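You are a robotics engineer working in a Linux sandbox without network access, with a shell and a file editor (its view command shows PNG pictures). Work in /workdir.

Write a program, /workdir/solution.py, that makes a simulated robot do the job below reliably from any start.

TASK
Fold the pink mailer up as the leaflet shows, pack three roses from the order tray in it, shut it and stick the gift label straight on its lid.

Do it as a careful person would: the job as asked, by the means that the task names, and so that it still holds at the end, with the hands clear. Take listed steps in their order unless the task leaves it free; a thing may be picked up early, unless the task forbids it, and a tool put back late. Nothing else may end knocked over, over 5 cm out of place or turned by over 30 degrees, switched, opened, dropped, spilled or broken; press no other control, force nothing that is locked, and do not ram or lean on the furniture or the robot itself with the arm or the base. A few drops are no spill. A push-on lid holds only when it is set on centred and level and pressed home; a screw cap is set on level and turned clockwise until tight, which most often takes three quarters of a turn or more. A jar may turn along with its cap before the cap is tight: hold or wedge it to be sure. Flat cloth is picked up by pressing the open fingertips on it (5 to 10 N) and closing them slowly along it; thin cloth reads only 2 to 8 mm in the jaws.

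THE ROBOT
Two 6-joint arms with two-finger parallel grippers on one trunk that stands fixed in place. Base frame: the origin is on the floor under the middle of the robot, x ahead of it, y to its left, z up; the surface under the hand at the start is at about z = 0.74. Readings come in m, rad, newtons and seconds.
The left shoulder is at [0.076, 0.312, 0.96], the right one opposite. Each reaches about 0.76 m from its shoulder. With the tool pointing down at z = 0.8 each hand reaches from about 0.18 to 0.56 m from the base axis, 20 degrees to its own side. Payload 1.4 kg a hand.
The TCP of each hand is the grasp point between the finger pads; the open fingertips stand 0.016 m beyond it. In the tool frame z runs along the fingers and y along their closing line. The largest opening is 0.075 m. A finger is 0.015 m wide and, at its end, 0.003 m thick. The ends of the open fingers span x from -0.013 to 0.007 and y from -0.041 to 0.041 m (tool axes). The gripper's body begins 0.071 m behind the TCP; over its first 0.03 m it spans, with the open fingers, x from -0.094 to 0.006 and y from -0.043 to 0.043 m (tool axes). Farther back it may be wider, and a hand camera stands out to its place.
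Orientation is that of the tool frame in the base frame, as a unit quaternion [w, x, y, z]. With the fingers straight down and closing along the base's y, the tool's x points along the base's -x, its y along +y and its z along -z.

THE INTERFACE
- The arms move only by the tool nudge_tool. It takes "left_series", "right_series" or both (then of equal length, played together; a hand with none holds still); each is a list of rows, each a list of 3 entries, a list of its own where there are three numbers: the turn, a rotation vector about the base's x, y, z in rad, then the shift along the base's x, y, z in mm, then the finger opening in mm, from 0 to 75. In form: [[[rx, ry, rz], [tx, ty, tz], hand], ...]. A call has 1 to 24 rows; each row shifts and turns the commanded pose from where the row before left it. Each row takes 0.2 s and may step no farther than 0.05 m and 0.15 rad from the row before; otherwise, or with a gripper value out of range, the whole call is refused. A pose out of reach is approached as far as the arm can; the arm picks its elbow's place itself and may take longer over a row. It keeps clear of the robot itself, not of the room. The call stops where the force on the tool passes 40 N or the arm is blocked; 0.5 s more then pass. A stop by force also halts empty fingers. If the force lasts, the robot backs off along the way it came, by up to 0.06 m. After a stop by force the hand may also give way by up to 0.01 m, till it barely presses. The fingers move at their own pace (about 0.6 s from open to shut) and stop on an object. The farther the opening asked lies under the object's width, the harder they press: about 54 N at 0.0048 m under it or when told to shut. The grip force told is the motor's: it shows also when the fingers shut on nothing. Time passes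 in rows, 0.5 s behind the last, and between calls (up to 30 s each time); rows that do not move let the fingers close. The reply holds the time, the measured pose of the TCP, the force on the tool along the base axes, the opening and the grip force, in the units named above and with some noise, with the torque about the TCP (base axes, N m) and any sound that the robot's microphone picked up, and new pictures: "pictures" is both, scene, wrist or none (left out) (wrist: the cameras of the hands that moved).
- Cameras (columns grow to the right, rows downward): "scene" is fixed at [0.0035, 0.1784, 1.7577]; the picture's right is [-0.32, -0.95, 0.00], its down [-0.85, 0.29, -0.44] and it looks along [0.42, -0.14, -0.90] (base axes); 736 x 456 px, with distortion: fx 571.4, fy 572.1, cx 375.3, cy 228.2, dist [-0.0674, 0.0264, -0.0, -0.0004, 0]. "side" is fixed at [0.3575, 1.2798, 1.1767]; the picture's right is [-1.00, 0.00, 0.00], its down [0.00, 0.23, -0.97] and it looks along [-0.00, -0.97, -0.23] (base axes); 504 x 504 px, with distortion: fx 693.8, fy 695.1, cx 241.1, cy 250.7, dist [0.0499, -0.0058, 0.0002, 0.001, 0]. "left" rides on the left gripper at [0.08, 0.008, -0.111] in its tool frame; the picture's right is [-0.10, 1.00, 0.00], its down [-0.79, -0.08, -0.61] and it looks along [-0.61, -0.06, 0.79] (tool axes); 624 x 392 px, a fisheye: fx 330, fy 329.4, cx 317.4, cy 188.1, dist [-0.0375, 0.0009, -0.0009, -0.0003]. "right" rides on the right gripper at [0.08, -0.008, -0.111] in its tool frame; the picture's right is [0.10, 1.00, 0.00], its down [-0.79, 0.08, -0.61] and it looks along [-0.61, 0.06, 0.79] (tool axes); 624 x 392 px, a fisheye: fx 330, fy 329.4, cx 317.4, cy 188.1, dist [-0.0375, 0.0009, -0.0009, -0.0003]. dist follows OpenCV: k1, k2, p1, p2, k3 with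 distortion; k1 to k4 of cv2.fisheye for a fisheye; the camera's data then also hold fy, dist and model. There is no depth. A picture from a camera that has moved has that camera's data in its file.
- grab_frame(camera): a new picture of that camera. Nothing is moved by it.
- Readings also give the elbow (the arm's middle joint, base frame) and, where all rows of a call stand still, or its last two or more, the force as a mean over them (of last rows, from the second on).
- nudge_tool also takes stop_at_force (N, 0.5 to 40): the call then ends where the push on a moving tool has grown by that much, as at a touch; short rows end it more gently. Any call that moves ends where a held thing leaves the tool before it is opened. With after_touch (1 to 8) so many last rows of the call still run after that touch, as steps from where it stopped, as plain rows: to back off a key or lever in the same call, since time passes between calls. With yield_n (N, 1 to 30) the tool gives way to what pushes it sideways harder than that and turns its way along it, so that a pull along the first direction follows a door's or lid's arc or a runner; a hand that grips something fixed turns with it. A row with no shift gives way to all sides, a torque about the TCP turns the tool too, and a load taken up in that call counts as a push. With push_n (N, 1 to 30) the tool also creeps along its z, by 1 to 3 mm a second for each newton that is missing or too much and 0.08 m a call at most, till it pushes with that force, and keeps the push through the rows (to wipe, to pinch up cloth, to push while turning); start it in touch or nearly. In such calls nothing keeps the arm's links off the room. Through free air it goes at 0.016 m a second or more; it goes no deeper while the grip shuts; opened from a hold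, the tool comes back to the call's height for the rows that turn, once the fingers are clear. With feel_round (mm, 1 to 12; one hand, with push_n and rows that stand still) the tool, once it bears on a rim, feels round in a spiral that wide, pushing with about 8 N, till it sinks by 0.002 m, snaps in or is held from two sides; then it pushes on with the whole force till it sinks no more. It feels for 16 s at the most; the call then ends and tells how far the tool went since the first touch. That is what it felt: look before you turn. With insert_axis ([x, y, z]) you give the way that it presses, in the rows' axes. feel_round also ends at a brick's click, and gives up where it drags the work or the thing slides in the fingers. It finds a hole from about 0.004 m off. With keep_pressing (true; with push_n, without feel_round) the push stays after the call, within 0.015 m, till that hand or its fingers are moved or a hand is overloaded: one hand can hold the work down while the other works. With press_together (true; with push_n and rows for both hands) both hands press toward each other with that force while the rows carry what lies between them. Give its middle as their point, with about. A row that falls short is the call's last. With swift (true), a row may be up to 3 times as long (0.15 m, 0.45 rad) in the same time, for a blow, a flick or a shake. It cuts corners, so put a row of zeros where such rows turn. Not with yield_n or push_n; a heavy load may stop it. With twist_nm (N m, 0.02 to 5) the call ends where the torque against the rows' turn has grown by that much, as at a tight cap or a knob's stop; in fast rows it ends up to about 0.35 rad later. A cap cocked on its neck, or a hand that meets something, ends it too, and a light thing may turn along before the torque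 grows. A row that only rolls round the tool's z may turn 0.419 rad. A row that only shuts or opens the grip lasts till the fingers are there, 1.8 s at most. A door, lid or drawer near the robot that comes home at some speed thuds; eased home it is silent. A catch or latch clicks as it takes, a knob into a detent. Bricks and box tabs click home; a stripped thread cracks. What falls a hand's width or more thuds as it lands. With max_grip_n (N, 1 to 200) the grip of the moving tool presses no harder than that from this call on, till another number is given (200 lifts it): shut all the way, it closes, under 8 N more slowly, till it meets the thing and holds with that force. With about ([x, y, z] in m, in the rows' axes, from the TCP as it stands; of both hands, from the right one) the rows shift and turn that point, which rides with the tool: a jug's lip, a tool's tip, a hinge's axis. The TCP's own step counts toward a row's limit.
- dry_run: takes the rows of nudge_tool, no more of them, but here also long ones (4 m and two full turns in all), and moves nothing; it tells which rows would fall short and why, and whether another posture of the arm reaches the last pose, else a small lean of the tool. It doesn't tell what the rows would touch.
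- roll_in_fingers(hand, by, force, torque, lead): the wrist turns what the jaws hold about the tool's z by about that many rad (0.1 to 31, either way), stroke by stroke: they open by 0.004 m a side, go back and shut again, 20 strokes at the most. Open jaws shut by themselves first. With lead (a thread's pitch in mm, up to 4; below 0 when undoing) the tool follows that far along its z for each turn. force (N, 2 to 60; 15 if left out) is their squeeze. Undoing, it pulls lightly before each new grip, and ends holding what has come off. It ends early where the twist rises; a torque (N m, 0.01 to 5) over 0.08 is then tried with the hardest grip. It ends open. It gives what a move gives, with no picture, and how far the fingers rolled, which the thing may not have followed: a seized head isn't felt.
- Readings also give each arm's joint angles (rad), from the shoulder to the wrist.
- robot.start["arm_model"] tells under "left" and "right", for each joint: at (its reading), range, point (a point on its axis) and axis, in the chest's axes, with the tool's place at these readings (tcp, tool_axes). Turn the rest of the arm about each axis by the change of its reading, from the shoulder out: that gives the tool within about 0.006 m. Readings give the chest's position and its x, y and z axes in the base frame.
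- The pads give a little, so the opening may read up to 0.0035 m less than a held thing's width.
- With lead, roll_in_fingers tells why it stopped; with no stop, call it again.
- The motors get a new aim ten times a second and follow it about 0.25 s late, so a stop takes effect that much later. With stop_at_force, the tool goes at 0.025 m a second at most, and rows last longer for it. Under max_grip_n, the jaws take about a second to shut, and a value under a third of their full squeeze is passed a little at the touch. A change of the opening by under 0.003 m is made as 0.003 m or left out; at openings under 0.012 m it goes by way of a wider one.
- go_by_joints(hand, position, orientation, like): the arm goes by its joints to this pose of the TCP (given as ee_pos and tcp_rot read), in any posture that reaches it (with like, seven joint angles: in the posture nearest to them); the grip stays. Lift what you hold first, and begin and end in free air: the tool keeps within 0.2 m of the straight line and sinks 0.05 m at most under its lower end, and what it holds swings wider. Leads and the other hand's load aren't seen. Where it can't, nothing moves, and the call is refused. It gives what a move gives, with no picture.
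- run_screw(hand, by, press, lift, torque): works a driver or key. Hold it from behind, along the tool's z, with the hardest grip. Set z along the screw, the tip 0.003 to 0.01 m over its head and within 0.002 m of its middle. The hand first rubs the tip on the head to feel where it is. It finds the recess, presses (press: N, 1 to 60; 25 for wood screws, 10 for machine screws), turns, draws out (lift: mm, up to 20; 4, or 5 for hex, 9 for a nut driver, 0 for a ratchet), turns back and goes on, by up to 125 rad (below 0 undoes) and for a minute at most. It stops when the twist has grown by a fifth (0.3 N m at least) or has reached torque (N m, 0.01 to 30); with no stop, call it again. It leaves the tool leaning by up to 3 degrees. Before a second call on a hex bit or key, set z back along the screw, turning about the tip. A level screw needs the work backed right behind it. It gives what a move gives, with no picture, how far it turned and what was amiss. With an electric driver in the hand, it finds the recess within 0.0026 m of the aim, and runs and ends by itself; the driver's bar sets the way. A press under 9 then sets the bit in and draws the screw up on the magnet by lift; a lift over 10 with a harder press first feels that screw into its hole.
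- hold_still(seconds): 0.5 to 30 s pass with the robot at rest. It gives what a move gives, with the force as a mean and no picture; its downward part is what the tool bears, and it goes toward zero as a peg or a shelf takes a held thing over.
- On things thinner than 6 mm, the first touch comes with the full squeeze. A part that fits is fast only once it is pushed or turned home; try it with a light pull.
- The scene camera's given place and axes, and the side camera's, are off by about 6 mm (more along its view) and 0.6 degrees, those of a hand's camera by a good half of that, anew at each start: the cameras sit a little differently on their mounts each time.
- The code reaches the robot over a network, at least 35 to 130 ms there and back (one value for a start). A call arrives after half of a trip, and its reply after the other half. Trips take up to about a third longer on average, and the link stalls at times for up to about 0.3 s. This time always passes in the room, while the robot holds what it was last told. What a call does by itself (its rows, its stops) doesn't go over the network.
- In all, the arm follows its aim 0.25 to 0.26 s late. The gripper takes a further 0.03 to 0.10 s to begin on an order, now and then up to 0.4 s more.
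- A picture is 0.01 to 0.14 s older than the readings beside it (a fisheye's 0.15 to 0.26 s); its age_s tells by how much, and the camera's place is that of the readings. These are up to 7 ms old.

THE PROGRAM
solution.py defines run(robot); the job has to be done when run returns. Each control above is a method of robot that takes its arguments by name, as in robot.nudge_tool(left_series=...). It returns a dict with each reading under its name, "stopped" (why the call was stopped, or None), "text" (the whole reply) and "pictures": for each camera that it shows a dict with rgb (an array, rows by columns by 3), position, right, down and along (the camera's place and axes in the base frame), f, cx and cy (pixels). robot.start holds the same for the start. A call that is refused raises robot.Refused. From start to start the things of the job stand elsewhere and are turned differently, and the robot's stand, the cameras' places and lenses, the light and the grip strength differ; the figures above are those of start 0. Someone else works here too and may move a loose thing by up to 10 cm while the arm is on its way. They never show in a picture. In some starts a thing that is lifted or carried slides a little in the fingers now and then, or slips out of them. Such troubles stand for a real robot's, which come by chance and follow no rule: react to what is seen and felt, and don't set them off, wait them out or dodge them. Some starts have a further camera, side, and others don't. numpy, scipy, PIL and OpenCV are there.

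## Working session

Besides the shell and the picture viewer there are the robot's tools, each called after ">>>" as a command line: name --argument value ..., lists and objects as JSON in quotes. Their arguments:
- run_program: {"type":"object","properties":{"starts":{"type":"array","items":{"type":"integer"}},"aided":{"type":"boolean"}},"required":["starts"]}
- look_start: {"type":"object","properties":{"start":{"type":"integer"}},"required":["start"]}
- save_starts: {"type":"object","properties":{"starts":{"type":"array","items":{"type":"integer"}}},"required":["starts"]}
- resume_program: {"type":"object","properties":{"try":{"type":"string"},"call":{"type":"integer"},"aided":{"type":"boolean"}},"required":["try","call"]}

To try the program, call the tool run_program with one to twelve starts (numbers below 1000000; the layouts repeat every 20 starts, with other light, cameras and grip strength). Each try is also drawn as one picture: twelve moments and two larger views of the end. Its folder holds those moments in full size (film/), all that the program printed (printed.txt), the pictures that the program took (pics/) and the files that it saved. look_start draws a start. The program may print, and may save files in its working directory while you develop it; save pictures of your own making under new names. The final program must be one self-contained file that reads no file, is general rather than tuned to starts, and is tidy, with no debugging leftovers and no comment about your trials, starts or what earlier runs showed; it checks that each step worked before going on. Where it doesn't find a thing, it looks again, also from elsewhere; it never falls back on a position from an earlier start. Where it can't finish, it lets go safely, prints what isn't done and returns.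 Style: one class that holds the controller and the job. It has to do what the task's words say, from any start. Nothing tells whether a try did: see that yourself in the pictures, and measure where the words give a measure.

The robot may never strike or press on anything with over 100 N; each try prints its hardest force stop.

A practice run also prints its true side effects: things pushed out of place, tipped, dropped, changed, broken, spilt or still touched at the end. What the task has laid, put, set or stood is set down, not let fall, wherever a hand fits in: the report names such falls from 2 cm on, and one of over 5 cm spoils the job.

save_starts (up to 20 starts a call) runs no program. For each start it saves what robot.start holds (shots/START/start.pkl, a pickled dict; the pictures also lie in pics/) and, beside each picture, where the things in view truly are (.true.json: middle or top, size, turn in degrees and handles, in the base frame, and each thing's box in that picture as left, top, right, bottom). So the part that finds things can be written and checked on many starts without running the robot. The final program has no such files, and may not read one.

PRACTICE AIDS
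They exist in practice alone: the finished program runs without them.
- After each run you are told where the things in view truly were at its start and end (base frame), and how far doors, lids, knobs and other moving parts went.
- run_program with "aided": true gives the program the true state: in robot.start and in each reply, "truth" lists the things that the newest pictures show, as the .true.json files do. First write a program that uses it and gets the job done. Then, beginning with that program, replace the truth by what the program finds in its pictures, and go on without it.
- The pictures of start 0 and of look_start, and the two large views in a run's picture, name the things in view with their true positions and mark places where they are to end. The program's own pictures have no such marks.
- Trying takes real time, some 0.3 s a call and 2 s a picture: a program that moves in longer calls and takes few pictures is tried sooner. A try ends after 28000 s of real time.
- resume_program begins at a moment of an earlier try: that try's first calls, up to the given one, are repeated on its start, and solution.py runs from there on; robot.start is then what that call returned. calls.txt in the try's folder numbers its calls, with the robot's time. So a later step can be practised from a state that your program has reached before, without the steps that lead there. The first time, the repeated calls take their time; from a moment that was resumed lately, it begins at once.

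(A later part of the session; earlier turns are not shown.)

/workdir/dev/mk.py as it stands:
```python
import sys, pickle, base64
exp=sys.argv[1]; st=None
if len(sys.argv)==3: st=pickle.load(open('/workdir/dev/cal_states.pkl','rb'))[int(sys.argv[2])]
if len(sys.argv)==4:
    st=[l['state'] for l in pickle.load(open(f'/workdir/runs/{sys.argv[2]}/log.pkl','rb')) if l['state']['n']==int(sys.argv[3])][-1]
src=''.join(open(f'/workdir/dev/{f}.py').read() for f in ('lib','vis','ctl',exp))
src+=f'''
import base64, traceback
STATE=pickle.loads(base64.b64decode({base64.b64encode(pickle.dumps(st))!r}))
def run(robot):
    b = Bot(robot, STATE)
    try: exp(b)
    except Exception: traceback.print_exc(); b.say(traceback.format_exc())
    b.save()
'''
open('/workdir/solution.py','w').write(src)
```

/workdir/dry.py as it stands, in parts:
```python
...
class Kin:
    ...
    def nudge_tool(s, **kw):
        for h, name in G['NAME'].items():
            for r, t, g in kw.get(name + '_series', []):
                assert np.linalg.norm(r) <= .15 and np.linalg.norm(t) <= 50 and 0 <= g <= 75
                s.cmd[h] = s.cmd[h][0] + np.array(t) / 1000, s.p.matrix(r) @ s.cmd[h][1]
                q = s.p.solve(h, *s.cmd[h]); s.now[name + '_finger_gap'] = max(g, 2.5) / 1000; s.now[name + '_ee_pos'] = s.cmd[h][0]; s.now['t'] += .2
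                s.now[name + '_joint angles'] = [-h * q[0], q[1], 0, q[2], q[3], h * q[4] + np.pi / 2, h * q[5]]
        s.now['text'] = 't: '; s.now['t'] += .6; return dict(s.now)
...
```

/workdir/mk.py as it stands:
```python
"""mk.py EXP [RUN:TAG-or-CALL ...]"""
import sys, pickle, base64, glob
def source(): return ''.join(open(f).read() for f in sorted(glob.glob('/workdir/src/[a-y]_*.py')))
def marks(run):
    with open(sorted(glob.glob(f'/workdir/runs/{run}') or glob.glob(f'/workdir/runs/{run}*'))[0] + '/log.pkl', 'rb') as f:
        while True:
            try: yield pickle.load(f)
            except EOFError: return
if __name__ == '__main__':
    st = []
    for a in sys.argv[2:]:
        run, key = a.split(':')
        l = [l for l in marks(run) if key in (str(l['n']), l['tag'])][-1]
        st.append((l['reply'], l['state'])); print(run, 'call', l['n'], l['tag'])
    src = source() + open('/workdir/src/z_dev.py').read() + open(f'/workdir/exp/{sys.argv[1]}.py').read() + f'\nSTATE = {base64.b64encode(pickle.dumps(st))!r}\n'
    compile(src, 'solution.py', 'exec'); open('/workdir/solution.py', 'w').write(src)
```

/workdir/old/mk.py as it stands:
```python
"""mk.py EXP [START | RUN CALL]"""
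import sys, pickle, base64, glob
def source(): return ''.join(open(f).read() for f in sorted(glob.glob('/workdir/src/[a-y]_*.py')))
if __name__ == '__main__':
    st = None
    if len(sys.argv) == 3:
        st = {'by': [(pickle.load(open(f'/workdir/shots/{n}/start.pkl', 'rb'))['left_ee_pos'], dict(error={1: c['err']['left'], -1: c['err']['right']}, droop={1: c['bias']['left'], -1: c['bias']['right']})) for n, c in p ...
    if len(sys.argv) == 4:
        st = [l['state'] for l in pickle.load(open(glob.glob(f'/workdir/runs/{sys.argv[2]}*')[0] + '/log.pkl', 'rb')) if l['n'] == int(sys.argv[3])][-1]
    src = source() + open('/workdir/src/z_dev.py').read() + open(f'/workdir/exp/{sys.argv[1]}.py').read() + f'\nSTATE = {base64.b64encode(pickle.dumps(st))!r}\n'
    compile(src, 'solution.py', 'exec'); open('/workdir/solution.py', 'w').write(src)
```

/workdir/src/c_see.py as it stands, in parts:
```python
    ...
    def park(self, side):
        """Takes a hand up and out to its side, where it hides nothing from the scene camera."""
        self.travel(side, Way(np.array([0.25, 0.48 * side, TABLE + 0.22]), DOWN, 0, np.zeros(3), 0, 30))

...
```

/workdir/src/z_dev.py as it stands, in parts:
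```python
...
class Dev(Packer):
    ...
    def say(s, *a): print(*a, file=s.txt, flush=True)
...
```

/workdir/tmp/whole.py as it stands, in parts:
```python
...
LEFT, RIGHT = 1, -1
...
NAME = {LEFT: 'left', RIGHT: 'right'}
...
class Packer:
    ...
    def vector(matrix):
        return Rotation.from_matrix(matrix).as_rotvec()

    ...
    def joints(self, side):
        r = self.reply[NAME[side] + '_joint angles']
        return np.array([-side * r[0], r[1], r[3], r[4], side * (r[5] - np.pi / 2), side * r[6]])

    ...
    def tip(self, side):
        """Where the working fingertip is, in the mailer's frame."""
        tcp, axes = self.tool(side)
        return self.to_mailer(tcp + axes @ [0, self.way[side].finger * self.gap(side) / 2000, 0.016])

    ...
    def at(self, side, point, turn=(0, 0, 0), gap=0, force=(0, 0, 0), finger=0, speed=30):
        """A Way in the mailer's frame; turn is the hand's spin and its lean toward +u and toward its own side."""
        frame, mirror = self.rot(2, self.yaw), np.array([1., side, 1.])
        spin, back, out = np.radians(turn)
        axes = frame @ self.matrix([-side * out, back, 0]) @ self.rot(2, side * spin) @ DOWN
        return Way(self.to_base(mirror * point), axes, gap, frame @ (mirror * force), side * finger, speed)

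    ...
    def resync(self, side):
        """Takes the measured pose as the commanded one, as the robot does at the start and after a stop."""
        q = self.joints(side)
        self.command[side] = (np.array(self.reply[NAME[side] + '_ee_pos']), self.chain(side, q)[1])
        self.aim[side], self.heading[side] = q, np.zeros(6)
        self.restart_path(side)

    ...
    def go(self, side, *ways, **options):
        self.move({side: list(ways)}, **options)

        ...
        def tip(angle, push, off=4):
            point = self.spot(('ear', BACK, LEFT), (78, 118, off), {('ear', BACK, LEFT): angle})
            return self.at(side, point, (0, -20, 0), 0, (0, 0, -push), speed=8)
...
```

>>> run_program --starts '[5,15,12]' --aided true

```text
start 5: the program ran to its end; ended at 167 s after 104 calls; force stops 0; side effects: none; picture: runs/072_start5/film.png
truly, at the start (base frame, m): pink mailer middle [0.375, -0.074, 0.741], turned -93.0 degrees; rose middle [0.431, 0.299, 0.769], turned -173.0 degrees; pink mailer inside top [0.379, -0.075, 0.743], turned -93.0 degrees; rose middle [0.396, 0.232, 0.769], turned 117.0 degrees; rose middle [0.507, 0.288, 0.769], turned -103.0 degrees; gift label middle [0.42, -0.405, 0.815], turned -66.0 degrees; pink mailer front wall middle [0.293, -0.07, 0.741], turned to -0.0 degrees (shut 90.0, open 0.0); pink mailer right front ear middle [0.288, -0.178, 0.741], turned to -0.0 degrees (shut 90.0, open 0.0); pink mailer right outer wall middle [0.369, -0.191, 0.741], turned to 0.0 degrees (shut 90.0, open 0.0); pink mailer right wall top middle [0.367, -0.223, 0.741], turned to -0.0 degrees (shut 90.0, open 0.0); pink mailer right inner wall middle [0.365, -0.254, 0.741], turned to -0.0 degrees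 (shut 90.0, open 0.0); pink mailer back wall middle [0.458, -0.079, 0.741], turned to -0.0 degrees (shut 90.0, open 0.0); pink mailer right back ear middle [0.45, -0.187, 0.741], turned to 0.0 degrees (shut 90.0, open 0.0); pink mailer left front ear middle [0.3, 0.038, 0.741], turned to -0.0 degrees (shut 90.0, open 0.0); pink mailer left outer wall middle [0.381, 0.043, 0.741], turned to 0.0 degrees (shut 90.0, open 0.0); pink mailer left wall top middle [0.383, 0.074, 0.741], turned to -0.0 degrees (shut 90.0, open 0.0)
truly, at the end (base frame, m): pink mailer middle [0.375, -0.074, 0.741], turned -93.0 degrees; rose middle [0.431, 0.299, 0.769], turned -173.0 degrees; pink mailer inside top [0.379, -0.075, 0.743], turned -93.0 degrees; rose middle [0.396, 0.232, 0.769], turned 117.0 degrees; rose middle [0.507, 0.288, 0.769], turned -103.0 degrees; gift label middle [0.42, -0.405, 0.815], turned -66.0 degrees; label feeder middle [0.461, -0.387, 0.777], turned -66.0 degrees; pink mailer right inner wall middle [0.365, -0.254, 0.741], turned to -0.0 degrees (shut 90.0, open 0.0); order tray middle [0.441, 0.28, 0.746], turned -63.0 degrees; pink mailer right wall top middle [0.367, -0.223, 0.741], turned to -0.0 degrees (shut 90.0, open 0.0); pink mailer right front ear middle [0.288, -0.178, 0.741], turned to -0.0 degrees (shut 90.0, open 0.0); pink mailer right outer wall middle [0.369, -0.191, 0.741], turned to 0.0 degrees (shut 90.0, open 0.0); pink mailer right back ear middle [0.45, -0.187, 0.741], turned to 0.0 degrees (shut 90.0, open 0.0)
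truly, parts that move: pink mailer front wall turns from 90 (shut) to 0 (open) degrees: -0 at the start, -0 to -0 on the way, -0 at the end; pink mailer right front ear turns from 90 (shut) to 0 (open) degrees: -0 at the start, -0 to -0 on the way, -0 at the end; pink mailer right outer wall turns from 90 (shut) to 0 (open) degrees: 0 at the start, 0 to 0 on the way, 0 at the end; pink mailer right wall top turns from 90 (shut) to 0 (open) degrees: -0 at the start, -0 to -0 on the way, -0 at the end; pink mailer right inner wall turns from 90 (shut) to 0 (open) degrees: -0 at the start, -0 to -0 on the way, -0 at the end; pink mailer back wall turns from 90 (shut) to 0 (open) degrees: -0 at the start, -0 to -0 on the way, -0 at the end; pink mailer right back ear turns from 90 (shut) to 0 (open) degrees: 0 at the start, 0 to 0 on the way, 0 at the end; pink mailer left front ear turns from 90 (shut) to 0 (open) degrees: -0 at the start, -0 to -0 on the way, -0 at the end

start 15: the program ran to its end; ended at 404 s after 235 calls; force stops 1, the hardest at 40 N; side effects: gift mailer is still touched; picture: runs/072_start15/film.png
truly, at the start (base frame, m): pink mailer middle [0.311, -0.086, 0.741], turned -92.0 degrees; rose middle [0.402, 0.22, 0.769], turned 173.0 degrees; pink mailer inside top [0.315, -0.086, 0.743], turned -92.0 degrees; rose middle [0.405, 0.296, 0.769], turned 103.0 degrees; rose middle [0.334, 0.323, 0.769], turned 33.0 degrees; gift label middle [0.405, -0.322, 0.815], turned -101.0 degrees; pink mailer back wall middle [0.394, -0.089, 0.741], turned to -0.0 degrees (shut 90.0, open 0.0); pink mailer front wall middle [0.229, -0.084, 0.741], turned to -0.0 degrees (shut 90.0, open 0.0); pink mailer right outer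 wall middle [0.308, -0.203, 0.741], turned to 0.0 degrees (shut 90.0, open 0.0); pink mailer right back ear middle [0.389, -0.197, 0.741], turned to 0.0 degrees (shut 90.0, open 0.0); pink mailer right front ear middle [0.227, -0.192, 0.741], turned to -0.0 degrees (shut 90.0, open 0.0); pink mailer right wall top middle [0.307, -0.235, 0.741], turned to -0.0 degrees (shut 90.0, open 0.0); pink mailer left inner wall middle [0.317, 0.094, 0.741], turned to -0.0 degrees (shut 90.0, open 0.0); pink mailer left outer wall middle [0.315, 0.031, 0.741], turned to 0.0 degrees (shut 90.0, open 0.0); pink mailer left wall top middle [0.316, 0.063, 0.741], turned to -0.0 degrees (shut 90.0, open 0.0); pink mailer right inner wall middle [0.306, -0.266, 0.741], turned to -0.0 degrees (shut 90.0, open 0.0)
truly, at the end (base frame, m): pink mailer middle [0.301, -0.154, 0.741], turned -87.0 degrees; rose middle [0.402, 0.22, 0.769], turned 173.0 degrees; pink mailer inside top [0.305, -0.154, 0.743], turned -87.0 degrees; rose middle [0.405, 0.296, 0.769], turned 103.0 degrees; rose middle [0.334, 0.323, 0.769], turned 33.0 degrees; gift label middle [0.405, -0.322, 0.815], turned -101.0 degrees; pink mailer left outer wall middle [0.296, -0.037, 0.742], turned to 0.5 degrees (shut 90.0, open 0.0); pink mailer left lid wing middle [0.456, -0.049, 0.773], turned to 0.1 degrees (shut 90.0, open 0.0); pink mailer tuck flap middle [0.534, -0.144, 0.794], turned to 0.0 degrees (shut 90.0, open 0.0); pink mailer front wall middle [0.219, -0.158, 0.742], turned to 0.4 degrees (shut 90.0, open 0.0); pink mailer left back ear middle [0.372, -0.048, 0.764], turned to 40.0 degrees (shut 90.0, open 0.0); pink mailer left front ear middle [0.215, -0.05, 0.742], turned to 1.1 degrees (shut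 90.0, open 0.0); pink mailer back wall middle [0.382, -0.151, 0.75], turned to 16.9 degrees (shut 90.0, open 0.0); pink mailer left wall top middle [0.294, -0.006, 0.742], turned to 0.1 degrees (shut 90.0, open 0.0); pink mailer lid middle [0.46, -0.147, 0.773], turned to -0.7 degrees (shut 90.0, open 0.0); pink mailer left inner wall middle [0.293, 0.026, 0.742], turned to 0.0 degrees (shut 90.0, open 0.0)
truly, parts that move: pink mailer back wall turns from 90 (shut) to 0 (open) degrees: -0 at the start, -0 to 16.9 on the way, 16.9 at the end; pink mailer front wall turns from 90 (shut) to 0 (open) degrees: -0 at the start, -0 to 0.4 on the way, 0.4 at the end; pink mailer right outer wall turns from 90 (shut) to 0 (open) degrees: 0 at the start, 0 to 0.7 on the way, 0.7 at the end; pink mailer right back ear turns from 90 (shut) to 0 (open) degrees: 0 at the start, 0 to 0.1 on the way, 0.1 at the end; pink mailer right front ear turns from 90 (shut) to 0 (open) degrees: -0 at the start, -0 to -0 on the way, 0 at the end; pink mailer right wall top turns from 90 (shut) to 0 (open) degrees: -0 at the start, -0 to -0 on the way, 0 at the end; pink mailer left inner wall turns from 90 (shut) to 0 (open) degrees: -0 at the start, -0 to -0 on the way, 0 at the end; pink mailer left outer wall turns from 90 (shut) to 0 (open) degrees: 0 at the start, 0 to 0.5 on the way, 0.5 at the end

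start 12: the program ran to its end; ended at 161 s after 103 calls; force stops 0; side effects: none; picture: runs/072_start12/film.png
truly, at the start (base frame, m): pink mailer middle [0.456, 0.0, 0.741], turned -122.0 degrees; rose middle [0.553, 0.367, 0.769], turned 53.0 degrees; pink mailer inside top [0.459, -0.002, 0.743], turned -122.0 degrees; rose middle [0.652, 0.292, 0.769], turned -167.0 degrees; rose middle [0.629, 0.365, 0.769], turned 123.0 degrees; gift label middle [0.543, -0.332, 0.815], turned -106.0 degrees; pink mailer right inner wall middle [0.361, -0.153, 0.741], turned to -0.0 degrees (shut 90.0, open 0.0); label feeder middle [0.587, -0.344, 0.777], turned -106.0 degrees; pink mailer right wall top middle [0.377, -0.126, 0.741], turned to -0.0 degrees (shut 90.0, open 0.0); pink mailer right back ear middle [0.467, -0.135, 0.741], turned to 0.0 degrees (shut 90.0, open 0.0); pink mailer right outer wall middle [0.394, -0.099, 0.741], turned to 0.0 degrees (shut 90.0, open 0.0); pink mailer right lid wing middle [0.544, -0.169, 0.741], turned to 0.0 degrees (shut 90.0, open 0.0); pink mailer right front ear middle [0.33, -0.049, 0.741], turned to -0.0 degrees (shut 90.0, open 0.0)
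truly, at the end (base frame, m): pink mailer middle [0.456, 0.0, 0.741], turned -122.0 degrees; rose middle [0.553, 0.367, 0.769], turned 53.0 degrees; pink mailer inside top [0.459, -0.002, 0.743], turned -122.0 degrees; rose middle [0.652, 0.292, 0.769], turned -167.0 degrees; rose middle [0.629, 0.365, 0.769], turned 123.0 degrees; gift label middle [0.543, -0.332, 0.815], turned -106.0 degrees; pink mailer right inner wall middle [0.361, -0.153, 0.741], turned to -0.0 degrees (shut 90.0, open 0.0); label feeder middle [0.587, -0.344, 0.777], turned -106.0 degrees; pink mailer right wall top middle [0.377, -0.126, 0.741], turned to -0.0 degrees (shut 90.0, open 0.0)
truly, parts that move: pink mailer right inner wall turns from 90 (shut) to 0 (open) degrees: -0 at the start, -0 to -0 on the way, -0 at the end; pink mailer right wall top turns from 90 (shut) to 0 (open) degrees: -0 at the start, -0 to -0 on the way, -0 at the end; pink mailer right back ear turns from 90 (shut) to 0 (open) degrees: 0 at the start, 0 to 0 on the way, 0 at the end; pink mailer right outer wall turns from 90 (shut) to 0 (open) degrees: 0 at the start, 0 to 0 on the way, 0 at the end; pink mailer right lid wing turns from 90 (shut) to 0 (open) degrees: 0 at the start, 0 to 0 on the way, 0 at the end; pink mailer right front ear turns from 90 (shut) to 0 (open) degrees: -0 at the start, -0 to -0 on the way, -0 at the end; pink mailer left front ear turns from 90 (shut) to 0 (open) degrees: -0 at the start, -0 to -0 on the way, -0 at the end; pink mailer left outer wall turns from 90 (shut) to 0 (open) degrees: 0 at the start, 0 to 0 on the way, 0 at the end
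```

```bash
cd /workdir && ./lg 3 | grep -v "settle\|release" | cut -c1-150
```

```text
072_start12
1 travel box=[456,0,-32]
4 travel box=[4,9,-2]
fit True [32.  29.   1.1] box=[9,8,0]
EXC Failed('the leaflet, the tray or the label is not found') ['fold_mailer:1249', 'calibrate:847']
end t 160.9 cpu 18
072_start15
1 travel box=[311,-86,-2]
4 travel box=[0,-12,1]
   !! 83 ["right hand out of reach, approached as far as the arm can: row 6 (row 6: the arm would meet the robot's body; short by 0.021 m and 0.087 ra
fit True [32.  31.   1.1] box=[9,0,0]
place [303,-86,-2] [298,-58,1] [853,178]
106 play l [-2,110,11] d=[-2,0,0] F=[1,0,2] g=0.0 
109 press l [2,110,4] d=[2,0,1] F=[2,0,10] g=0.0 
110 travel box=[8,0,0] bw=2 fw=2
111 play r [9,-83,37] d=[9,27,26] F=[0,0,2] g=0.0 
112 press r [2,-88,23] d=[2,22,20] F=[0,1,1] g=0.0 
113 slide l [-11,140,4] d=[1,3,1] F=[3,-4,5] g=0.0 box=[-3,27,1] bw=0
113 slide r [22,-63,29] d=[22,20,26] F=[-3,-2,0] g=0.0 
122 LOOK lay_out_blank 
place [300,-59,-1] [295,-44,2] [378,180]
124 play l [1,110,11] d=[1,0,0] F=[1,1,3] g=0.0 
125 press l [0,110,4] d=[0,0,1] F=[2,1,12] g=0.0 
126 travel fw=2
127 play r [9,-96,33] d=[9,14,22] F=[1,1,2] g=0.0 fw=0
128 press r [0,-104,16] d=[0,6,13] F=[1,0,2] g=0.0 
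129 slide l [-10,125,4] d=[1,1,1] F=[3,-4,5] g=0.0 box=[-7,13,1] fw=2
129 slide r [23,-78,27] d=[22,18,24] F=[-2,-2,0] g=0.0 
138 LOOK lay_out_blank 
place [293,-46,0] [298,-58,2] [477,175]
140 play l [-1,110,10] d=[-1,0,-1] F=[1,0,2] g=0.0 
141 press l [-1,111,3] d=[-1,1,0] F=[1,1,10] g=0.0 
142 travel fw=2
143 play r [6,-99,29] d=[6,11,18] F=[0,-1,2] g=0.0 
144 press r [-2,-107,15] d=[-2,3,12] F=[1,0,1] g=0.0 
145 slide l [0,104,3] d=[-1,5,0] F=[-2,7,10] g=0.0 box=[2,-7,0]
145 slide r [35,-131,22] d=[26,-10,19] F=[-3,0,1] g=0.0 
148 travel box=[-3,5,-1] bw=0
149 travel box=[-3,5,-2] bw=-2
154 LOOK lay_out_blank 
155 travel bw=0
156 play r [24,-17,43] d=[-1,-2,32] F=[1,-1,3] g=0.0 
   !! 157 ["right hand out of reach, approached as far as the arm can: row 7 (row 7: the arm would meet the robot's body; short by 0.014 m and 0.052 r
157 press r [-3,-40,11] d=[-28,-25,8] F=[0,-1,2] g=0.0 
163 LOOK raise_walls 
165 play l [76,140,12] d=[-1,-2,0] F=[1,1,1] g=50.4 
169 pry_ear l [80,135,37] d=[3,-7,2] F=[4,-2,-2] g=50.4 box=[-1,-19,-3] l=-1
175 LOOK pry_ear 
177 play l [77,141,12] d=[0,-1,0] F=[0,0,3] g=49.9 
179 pry_ear l [81,136,34] d=[4,-6,-1] F=[5,-3,-2] g=49.9 box=[-3,-35,-4]
185 LOOK pry_ear 
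187 play l [77,140,11] d=[0,-2,-1] F=[1,1,2] g=49.7 
191 pry_ear l [81,137,36] d=[4,-5,1] F=[5,-3,-1] g=49.7 box=[-3,-17,-1] l=0
197 LOOK pry_ear 
199 play l [76,138,12] d=[-1,-4,0] F=[-1,0,2] g=50.4 
203 pry_ear l [76,140,36] d=[-1,-2,1] F=[6,-3,-2] g=50.4 box=[-5,-7,3] lbe=17
209 LOOK pry_ear 
211 play l [73,95,26] d=[1,1,7] F=[5,-2,0] g=2.1 box=[-4,-5,2] lbe=65
214 grip l [72,94,26] d=[0,0,7] F=[3,4,9] g=2.1 
215 lift_back_wall l [42,125,71] d=[1,1,-14] F=[4,-2,-1] g=40.0 box=[24,-24,7] bw=17 l=-1 lbe=40 lfe=1 row=1
221 LOOK lift_back_wall 
   !! 223 ['left hand out of reach, approached as far as the arm can: row 3 (row 3: the arm would meet the other arm; short by 0.006 m and 0.0 rad)']
223 play l [65,100,62] d=[-9,-16,-27] F=[1,0,1] g=0.0 
   !! 224 ['right hand out of reach, approached as far as the arm can: row 1 (row 1: the arm would meet the other arm; short by 0.015 m and 0.052 rad)
   !! 225 ['right hand out of reach, approached as far as the arm can: row 1 (row 1: the arm would meet the other arm; short by 0.028 m and 0.035 rad)
   !! 226 ["right hand out of reach, approached as far as the arm can: row 1 (row 1: the arm would meet the robot's body; short by 0.024 m and 0.07 ra
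226 play r [-12,71,10] d=[8,203,-1] F=[-1,-1,1] g=0.0 
227 press r [-17,65,0] d=[3,197,-3] F=[-9,-5,36] g=0.0 
   !! 228 ['the left forearm leant on something, up to 9 N']
233 LOOK raise_walls 
   !! 235 ['stopped in row 9 (left hand): the force on the tool passed its limit at 40 N (the readings are from after the stop); the commanded pose is
EXC Failed('the arm met something') ['fold_mailer:1251', 'raise_walls:1191', 'until:861', 'turn_lid_over:1163', 'play:871', 'go:398', 'move:1337', 'mo
end t 403.7 cpu 21
072_start5
1 travel box=[375,-74,-3]
4 travel box=[0,-8,0]
7 travel box=[-1,-8,0]
fit True [32. 31.  1.] box=[12,2,0]
EXC Failed('the leaflet, the tray or the label is not found') ['fold_mailer:1249', 'calibrate:847']
end t 166.6 cpu 18
```

```bash
cd /workdir && grep -h "!!" runs/072_start15/log.txt | cut -c1-400 | head -3; cat > exp/y3.py <<'E'
class Exp(Dev):
    def exp(s):
        s.origin = np.array([0, 0, .74]); D = []; rg = s.random
        def probe(h, w, kind):
            tcp, A = s.command[h]; row = [s.vector(w.axes @ A.T).tolist(), ((s.tcp(w) - tcp) * 1000).tolist(), 0.]
            o = s.robot.dry_run(**{NAME[h] + '_series': [row]}); D.append((kind, h, s.command[h], row, o['text'], s.command[-h], s.joints(-h)))
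        s.park(LEFT); s.park(RIGHT)
        for h in NAME:
            s.go(h, s.at(h, (400, 150, 200)), s.at(h, (380, 100, 70)))
            for _ in range(120): probe(h, s.at(h, rg.uniform([150, -50, -30], [280, 300, 60]), rg.uniform([-100, -45, -10], [100, 0, 50])), 'body')
            s.go(h, s.at(h, (400, 150, 200))); s.park(h)
        for turn in ((0, -20, 30), (-90, 0, 35), (75, -15, 30)):
            s.go(RIGHT, s.at(RIGHT, (400, 150, 200)), s.at(RIGHT, (400, 60, 60), turn)); s.go(LEFT, s.at(LEFT, (380, 220, 120), (0, 0, 25)))
            for _ in range(70): probe(LEFT, s.at(LEFT, rg.uniform([330, -120, 20], [470, -20, 150]), rg.uniform([-100, -40, -10], [100, 5, 35])), 'arm')
        pickle.dump(D, open('D.pkl', 'wb'))
        s.park(LEFT); h = RIGHT
        for turn in ((0, -30, 10), (30, -20, 30)):
            A = s.at(h, (400, 100, 60), turn); s.go(h, s.at(h, (420, 120, 80)), A); s.say(s.tip(h))
            c = s.command[h]; o = s.robot.nudge_tool(right_series=[[[0, -.02, .03], [-30, 0, -2], 0]] * 8); s.say(o['text'][:700], o['stopped'], 1000 * (o['right_ee_pos'] - c[0]))
            s.reply = o; s.resync(h)
E
python3 mk.py y3
```

```text
   !! 83 ["right hand out of reach, approached as far as the arm can: row 6 (row 6: the arm would meet the robot's body; short by 0.021 m and 0.087 rad)"]
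   !! 157 ["right hand out of reach, approached as far as the arm can: row 7 (row 7: the arm would meet the robot's body; short by 0.014 m and 0.052 rad)"]
   !! 223 ['left hand out of reach, approached as far as the arm can: row 3 (row 3: the arm would meet the other arm; short by 0.006 m and 0.0 rad)']
```

>>> run_program --starts '[12]' --aided true

```text
start 12: the program ran to its end; ended at 78 s after 470 calls; force stops 0; side effects: none; picture: runs/073_start12/film.png
truly, at the start (base frame, m): pink mailer middle [0.456, 0.0, 0.741], turned -122.0 degrees; rose middle [0.553, 0.367, 0.769], turned 53.0 degrees; pink mailer inside top [0.459, -0.002, 0.743], turned -122.0 degrees; rose middle [0.652, 0.292, 0.769], turned -167.0 degrees; rose middle [0.629, 0.365, 0.769], turned 123.0 degrees; gift label middle [0.543, -0.332, 0.815], turned -106.0 degrees; pink mailer right inner wall middle [0.361, -0.153, 0.741], turned to -0.0 degrees (shut 90.0, open 0.0); label feeder middle [0.587, -0.344, 0.777], turned -106.0 degrees; pink mailer right wall top middle [0.377, -0.126, 0.741], turned to -0.0 degrees (shut 90.0, open 0.0); pink mailer right back ear middle [0.467, -0.135, 0.741], turned to 0.0 degrees (shut 90.0, open 0.0); pink mailer right outer wall middle [0.394, -0.099, 0.741], turned to 0.0 degrees (shut 90.0, open 0.0); pink mailer right lid wing middle [0.544, -0.169, 0.741], turned to 0.0 degrees (shut 90.0, open 0.0); pink mailer right front ear middle [0.33, -0.049, 0.741], turned to -0.0 degrees (shut 90.0, open 0.0)
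truly, at the end (base frame, m): pink mailer middle [0.456, 0.0, 0.741], turned -122.0 degrees; rose middle [0.553, 0.367, 0.769], turned 53.0 degrees; pink mailer inside top [0.459, -0.002, 0.743], turned -122.0 degrees; rose middle [0.652, 0.292, 0.769], turned -167.0 degrees; rose middle [0.629, 0.365, 0.769], turned 123.0 degrees; gift label middle [0.543, -0.332, 0.815], turned -106.0 degrees; pink mailer right front ear middle [0.33, -0.049, 0.741], turned to -0.0 degrees (shut 90.0, open 0.0); pink mailer right inner wall middle [0.361, -0.153, 0.741], turned to -0.0 degrees (shut 90.0, open 0.0); pink mailer right wall top middle [0.377, -0.126, 0.741], turned to -0.0 degrees (shut 90.0, open 0.0); pink mailer right outer wall middle [0.394, -0.099, 0.741], turned to 0.0 degrees (shut 90.0, open 0.0); pink mailer front wall middle [0.386, 0.044, 0.741], turned to -0.0 degrees (shut 90.0, open 0.0); pink mailer right back ear middle [0.467, -0.135, 0.741], turned to 0.0 degrees (shut 90.0, open 0.0); pink mailer back wall middle [0.526, -0.043, 0.741], turned to -0.0 degrees (shut 90.0, open 0.0); pink mailer right lid wing middle [0.544, -0.169, 0.741], turned to 0.0 degrees (shut 90.0, open 0.0); pink mailer left front ear middle [0.444, 0.135, 0.741], turned to -0.0 degrees (shut 90.0, open 0.0); pink mailer left outer wall middle [0.517, 0.1, 0.741], turned to 0.0 degrees (shut 90.0, open 0.0)
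truly, parts that move: pink mailer right inner wall turns from 90 (shut) to 0 (open) degrees: -0 at the start, -0 to -0 on the way, -0 at the end; pink mailer right wall top turns from 90 (shut) to 0 (open) degrees: -0 at the start, -0 to -0 on the way, -0 at the end; pink mailer right back ear turns from 90 (shut) to 0 (open) degrees: 0 at the start, 0 to 0 on the way, 0 at the end; pink mailer right outer wall turns from 90 (shut) to 0 (open) degrees: 0 at the start, 0 to 0 on the way, 0 at the end; pink mailer right lid wing turns from 90 (shut) to 0 (open) degrees: 0 at the start, 0 to 0 on the way, 0 at the end; pink mailer right front ear turns from 90 (shut) to 0 (open) degrees: -0 at the start, -0 to -0 on the way, -0 at the end; pink mailer front wall turns from 90 (shut) to 0 (open) degrees: -0 at the start, -0 to -0 on the way, -0 at the end; pink mailer left front ear turns from 90 (shut) to 0 (open) degrees: -0 at the start, -0 to -0 on the way, -0 at the end
```

```bash
cd /workdir && ./lg 1 | grep -v "^left_\|^right_" | tail -22; python3 - <<'E'
import pickle,glob
D=pickle.load(open(glob.glob('/workdir/runs/073*')[0]+'/D.pkl','rb'))
for d in D[::70]: print(d[4][:330])
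E
```

```text
1 travel box=[456,0,-32]
3 exp l [377,98,69] d=[-3,-2,-1] F=[0,0,1] g=0.0 
124 exp l [400,145,197] d=[0,-5,-3] F=[-3,1,-2] g=0.0 
126 exp r [378,-98,70] d=[-2,2,0] F=[0,0,1] g=0.0 
247 exp r [402,-152,198] d=[2,-2,-2] F=[-3,-1,-2] g=0.0 
249 exp r [398,-65,55] d=[-2,-5,-5] F=[2,-1,1] g=0.0 
250 exp l [378,222,118] d=[-2,2,-2] F=[-5,0,0] g=0.0 
321 exp r [398,-65,56] d=[-2,-5,-4] F=[0,-1,2] g=0.0 
322 exp l [378,221,118] d=[-2,1,-2] F=[-4,2,0] g=0.0 
394 exp r [397,-65,55] d=[-3,-5,-5] F=[1,0,2] g=0.0 
395 exp l [378,221,118] d=[-2,1,-2] F=[-4,1,0] g=0.0 
467 exp r [397,-104,56] d=[-3,-4,-4] F=[4,1,-2] g=0.0 
[ 396.7 -103.5   56.5]
   !! 468 ["right hand out of reach, approached as far as the arm can: row 3 (row 3: the arm would meet the robot's body; short by 0.014 m and 0.017 rad)"]
t: 72.4
right hand out of reach, approached as far as the arm can: row 3 (row 3: the arm woul None [-78.3  -4.4 -11.8]
469 exp r [400,-98,65] d=[0,2,5] F=[3,1,-2] g=0.0 
[400.1 -98.4  64.7]
   !! 470 ["right hand out of reach, approached as far as the arm can: row 7 (row 7: the arm would meet the robot's body; short by 0.014 m and 0.017 rad)"]
t: 77.9
right hand out of reach, approached as far as the arm can: row 7 (row 7: the arm would m None [-196.2    1.4   -8.7]
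end t 77.9 cpu 2
every row is in reach
left hand would fall short: row 1 (row 1: the arm would meet the robot's body; short by 0.031 m and 0.227 rad; no clear posture reaches the last pose from here; it does with the tool turned by [-0.087, 0.209, -0.122] rad about the base axes)
right hand would fall short: row 1 (row 1: the arm would meet the robot's body; short by 0.107 m and 0.593 rad; no clear posture reaches the last pose from here)
every row is in reach
left hand would fall short: row 1 (row 1: the arm would meet the other arm; short by 0.068 m and 0.367 rad; no clear posture reaches the last pose from here)
every row is in reach
left hand would fall short: row 1 (row 1: joint 6 at its end (1 is at the shoulder); short by 0.01 m and 0.052 rad; no clear posture reaches the last pose from here; it does with the tool turned by [-0.14, 0.192, -0.105] rad about the base axes)
```

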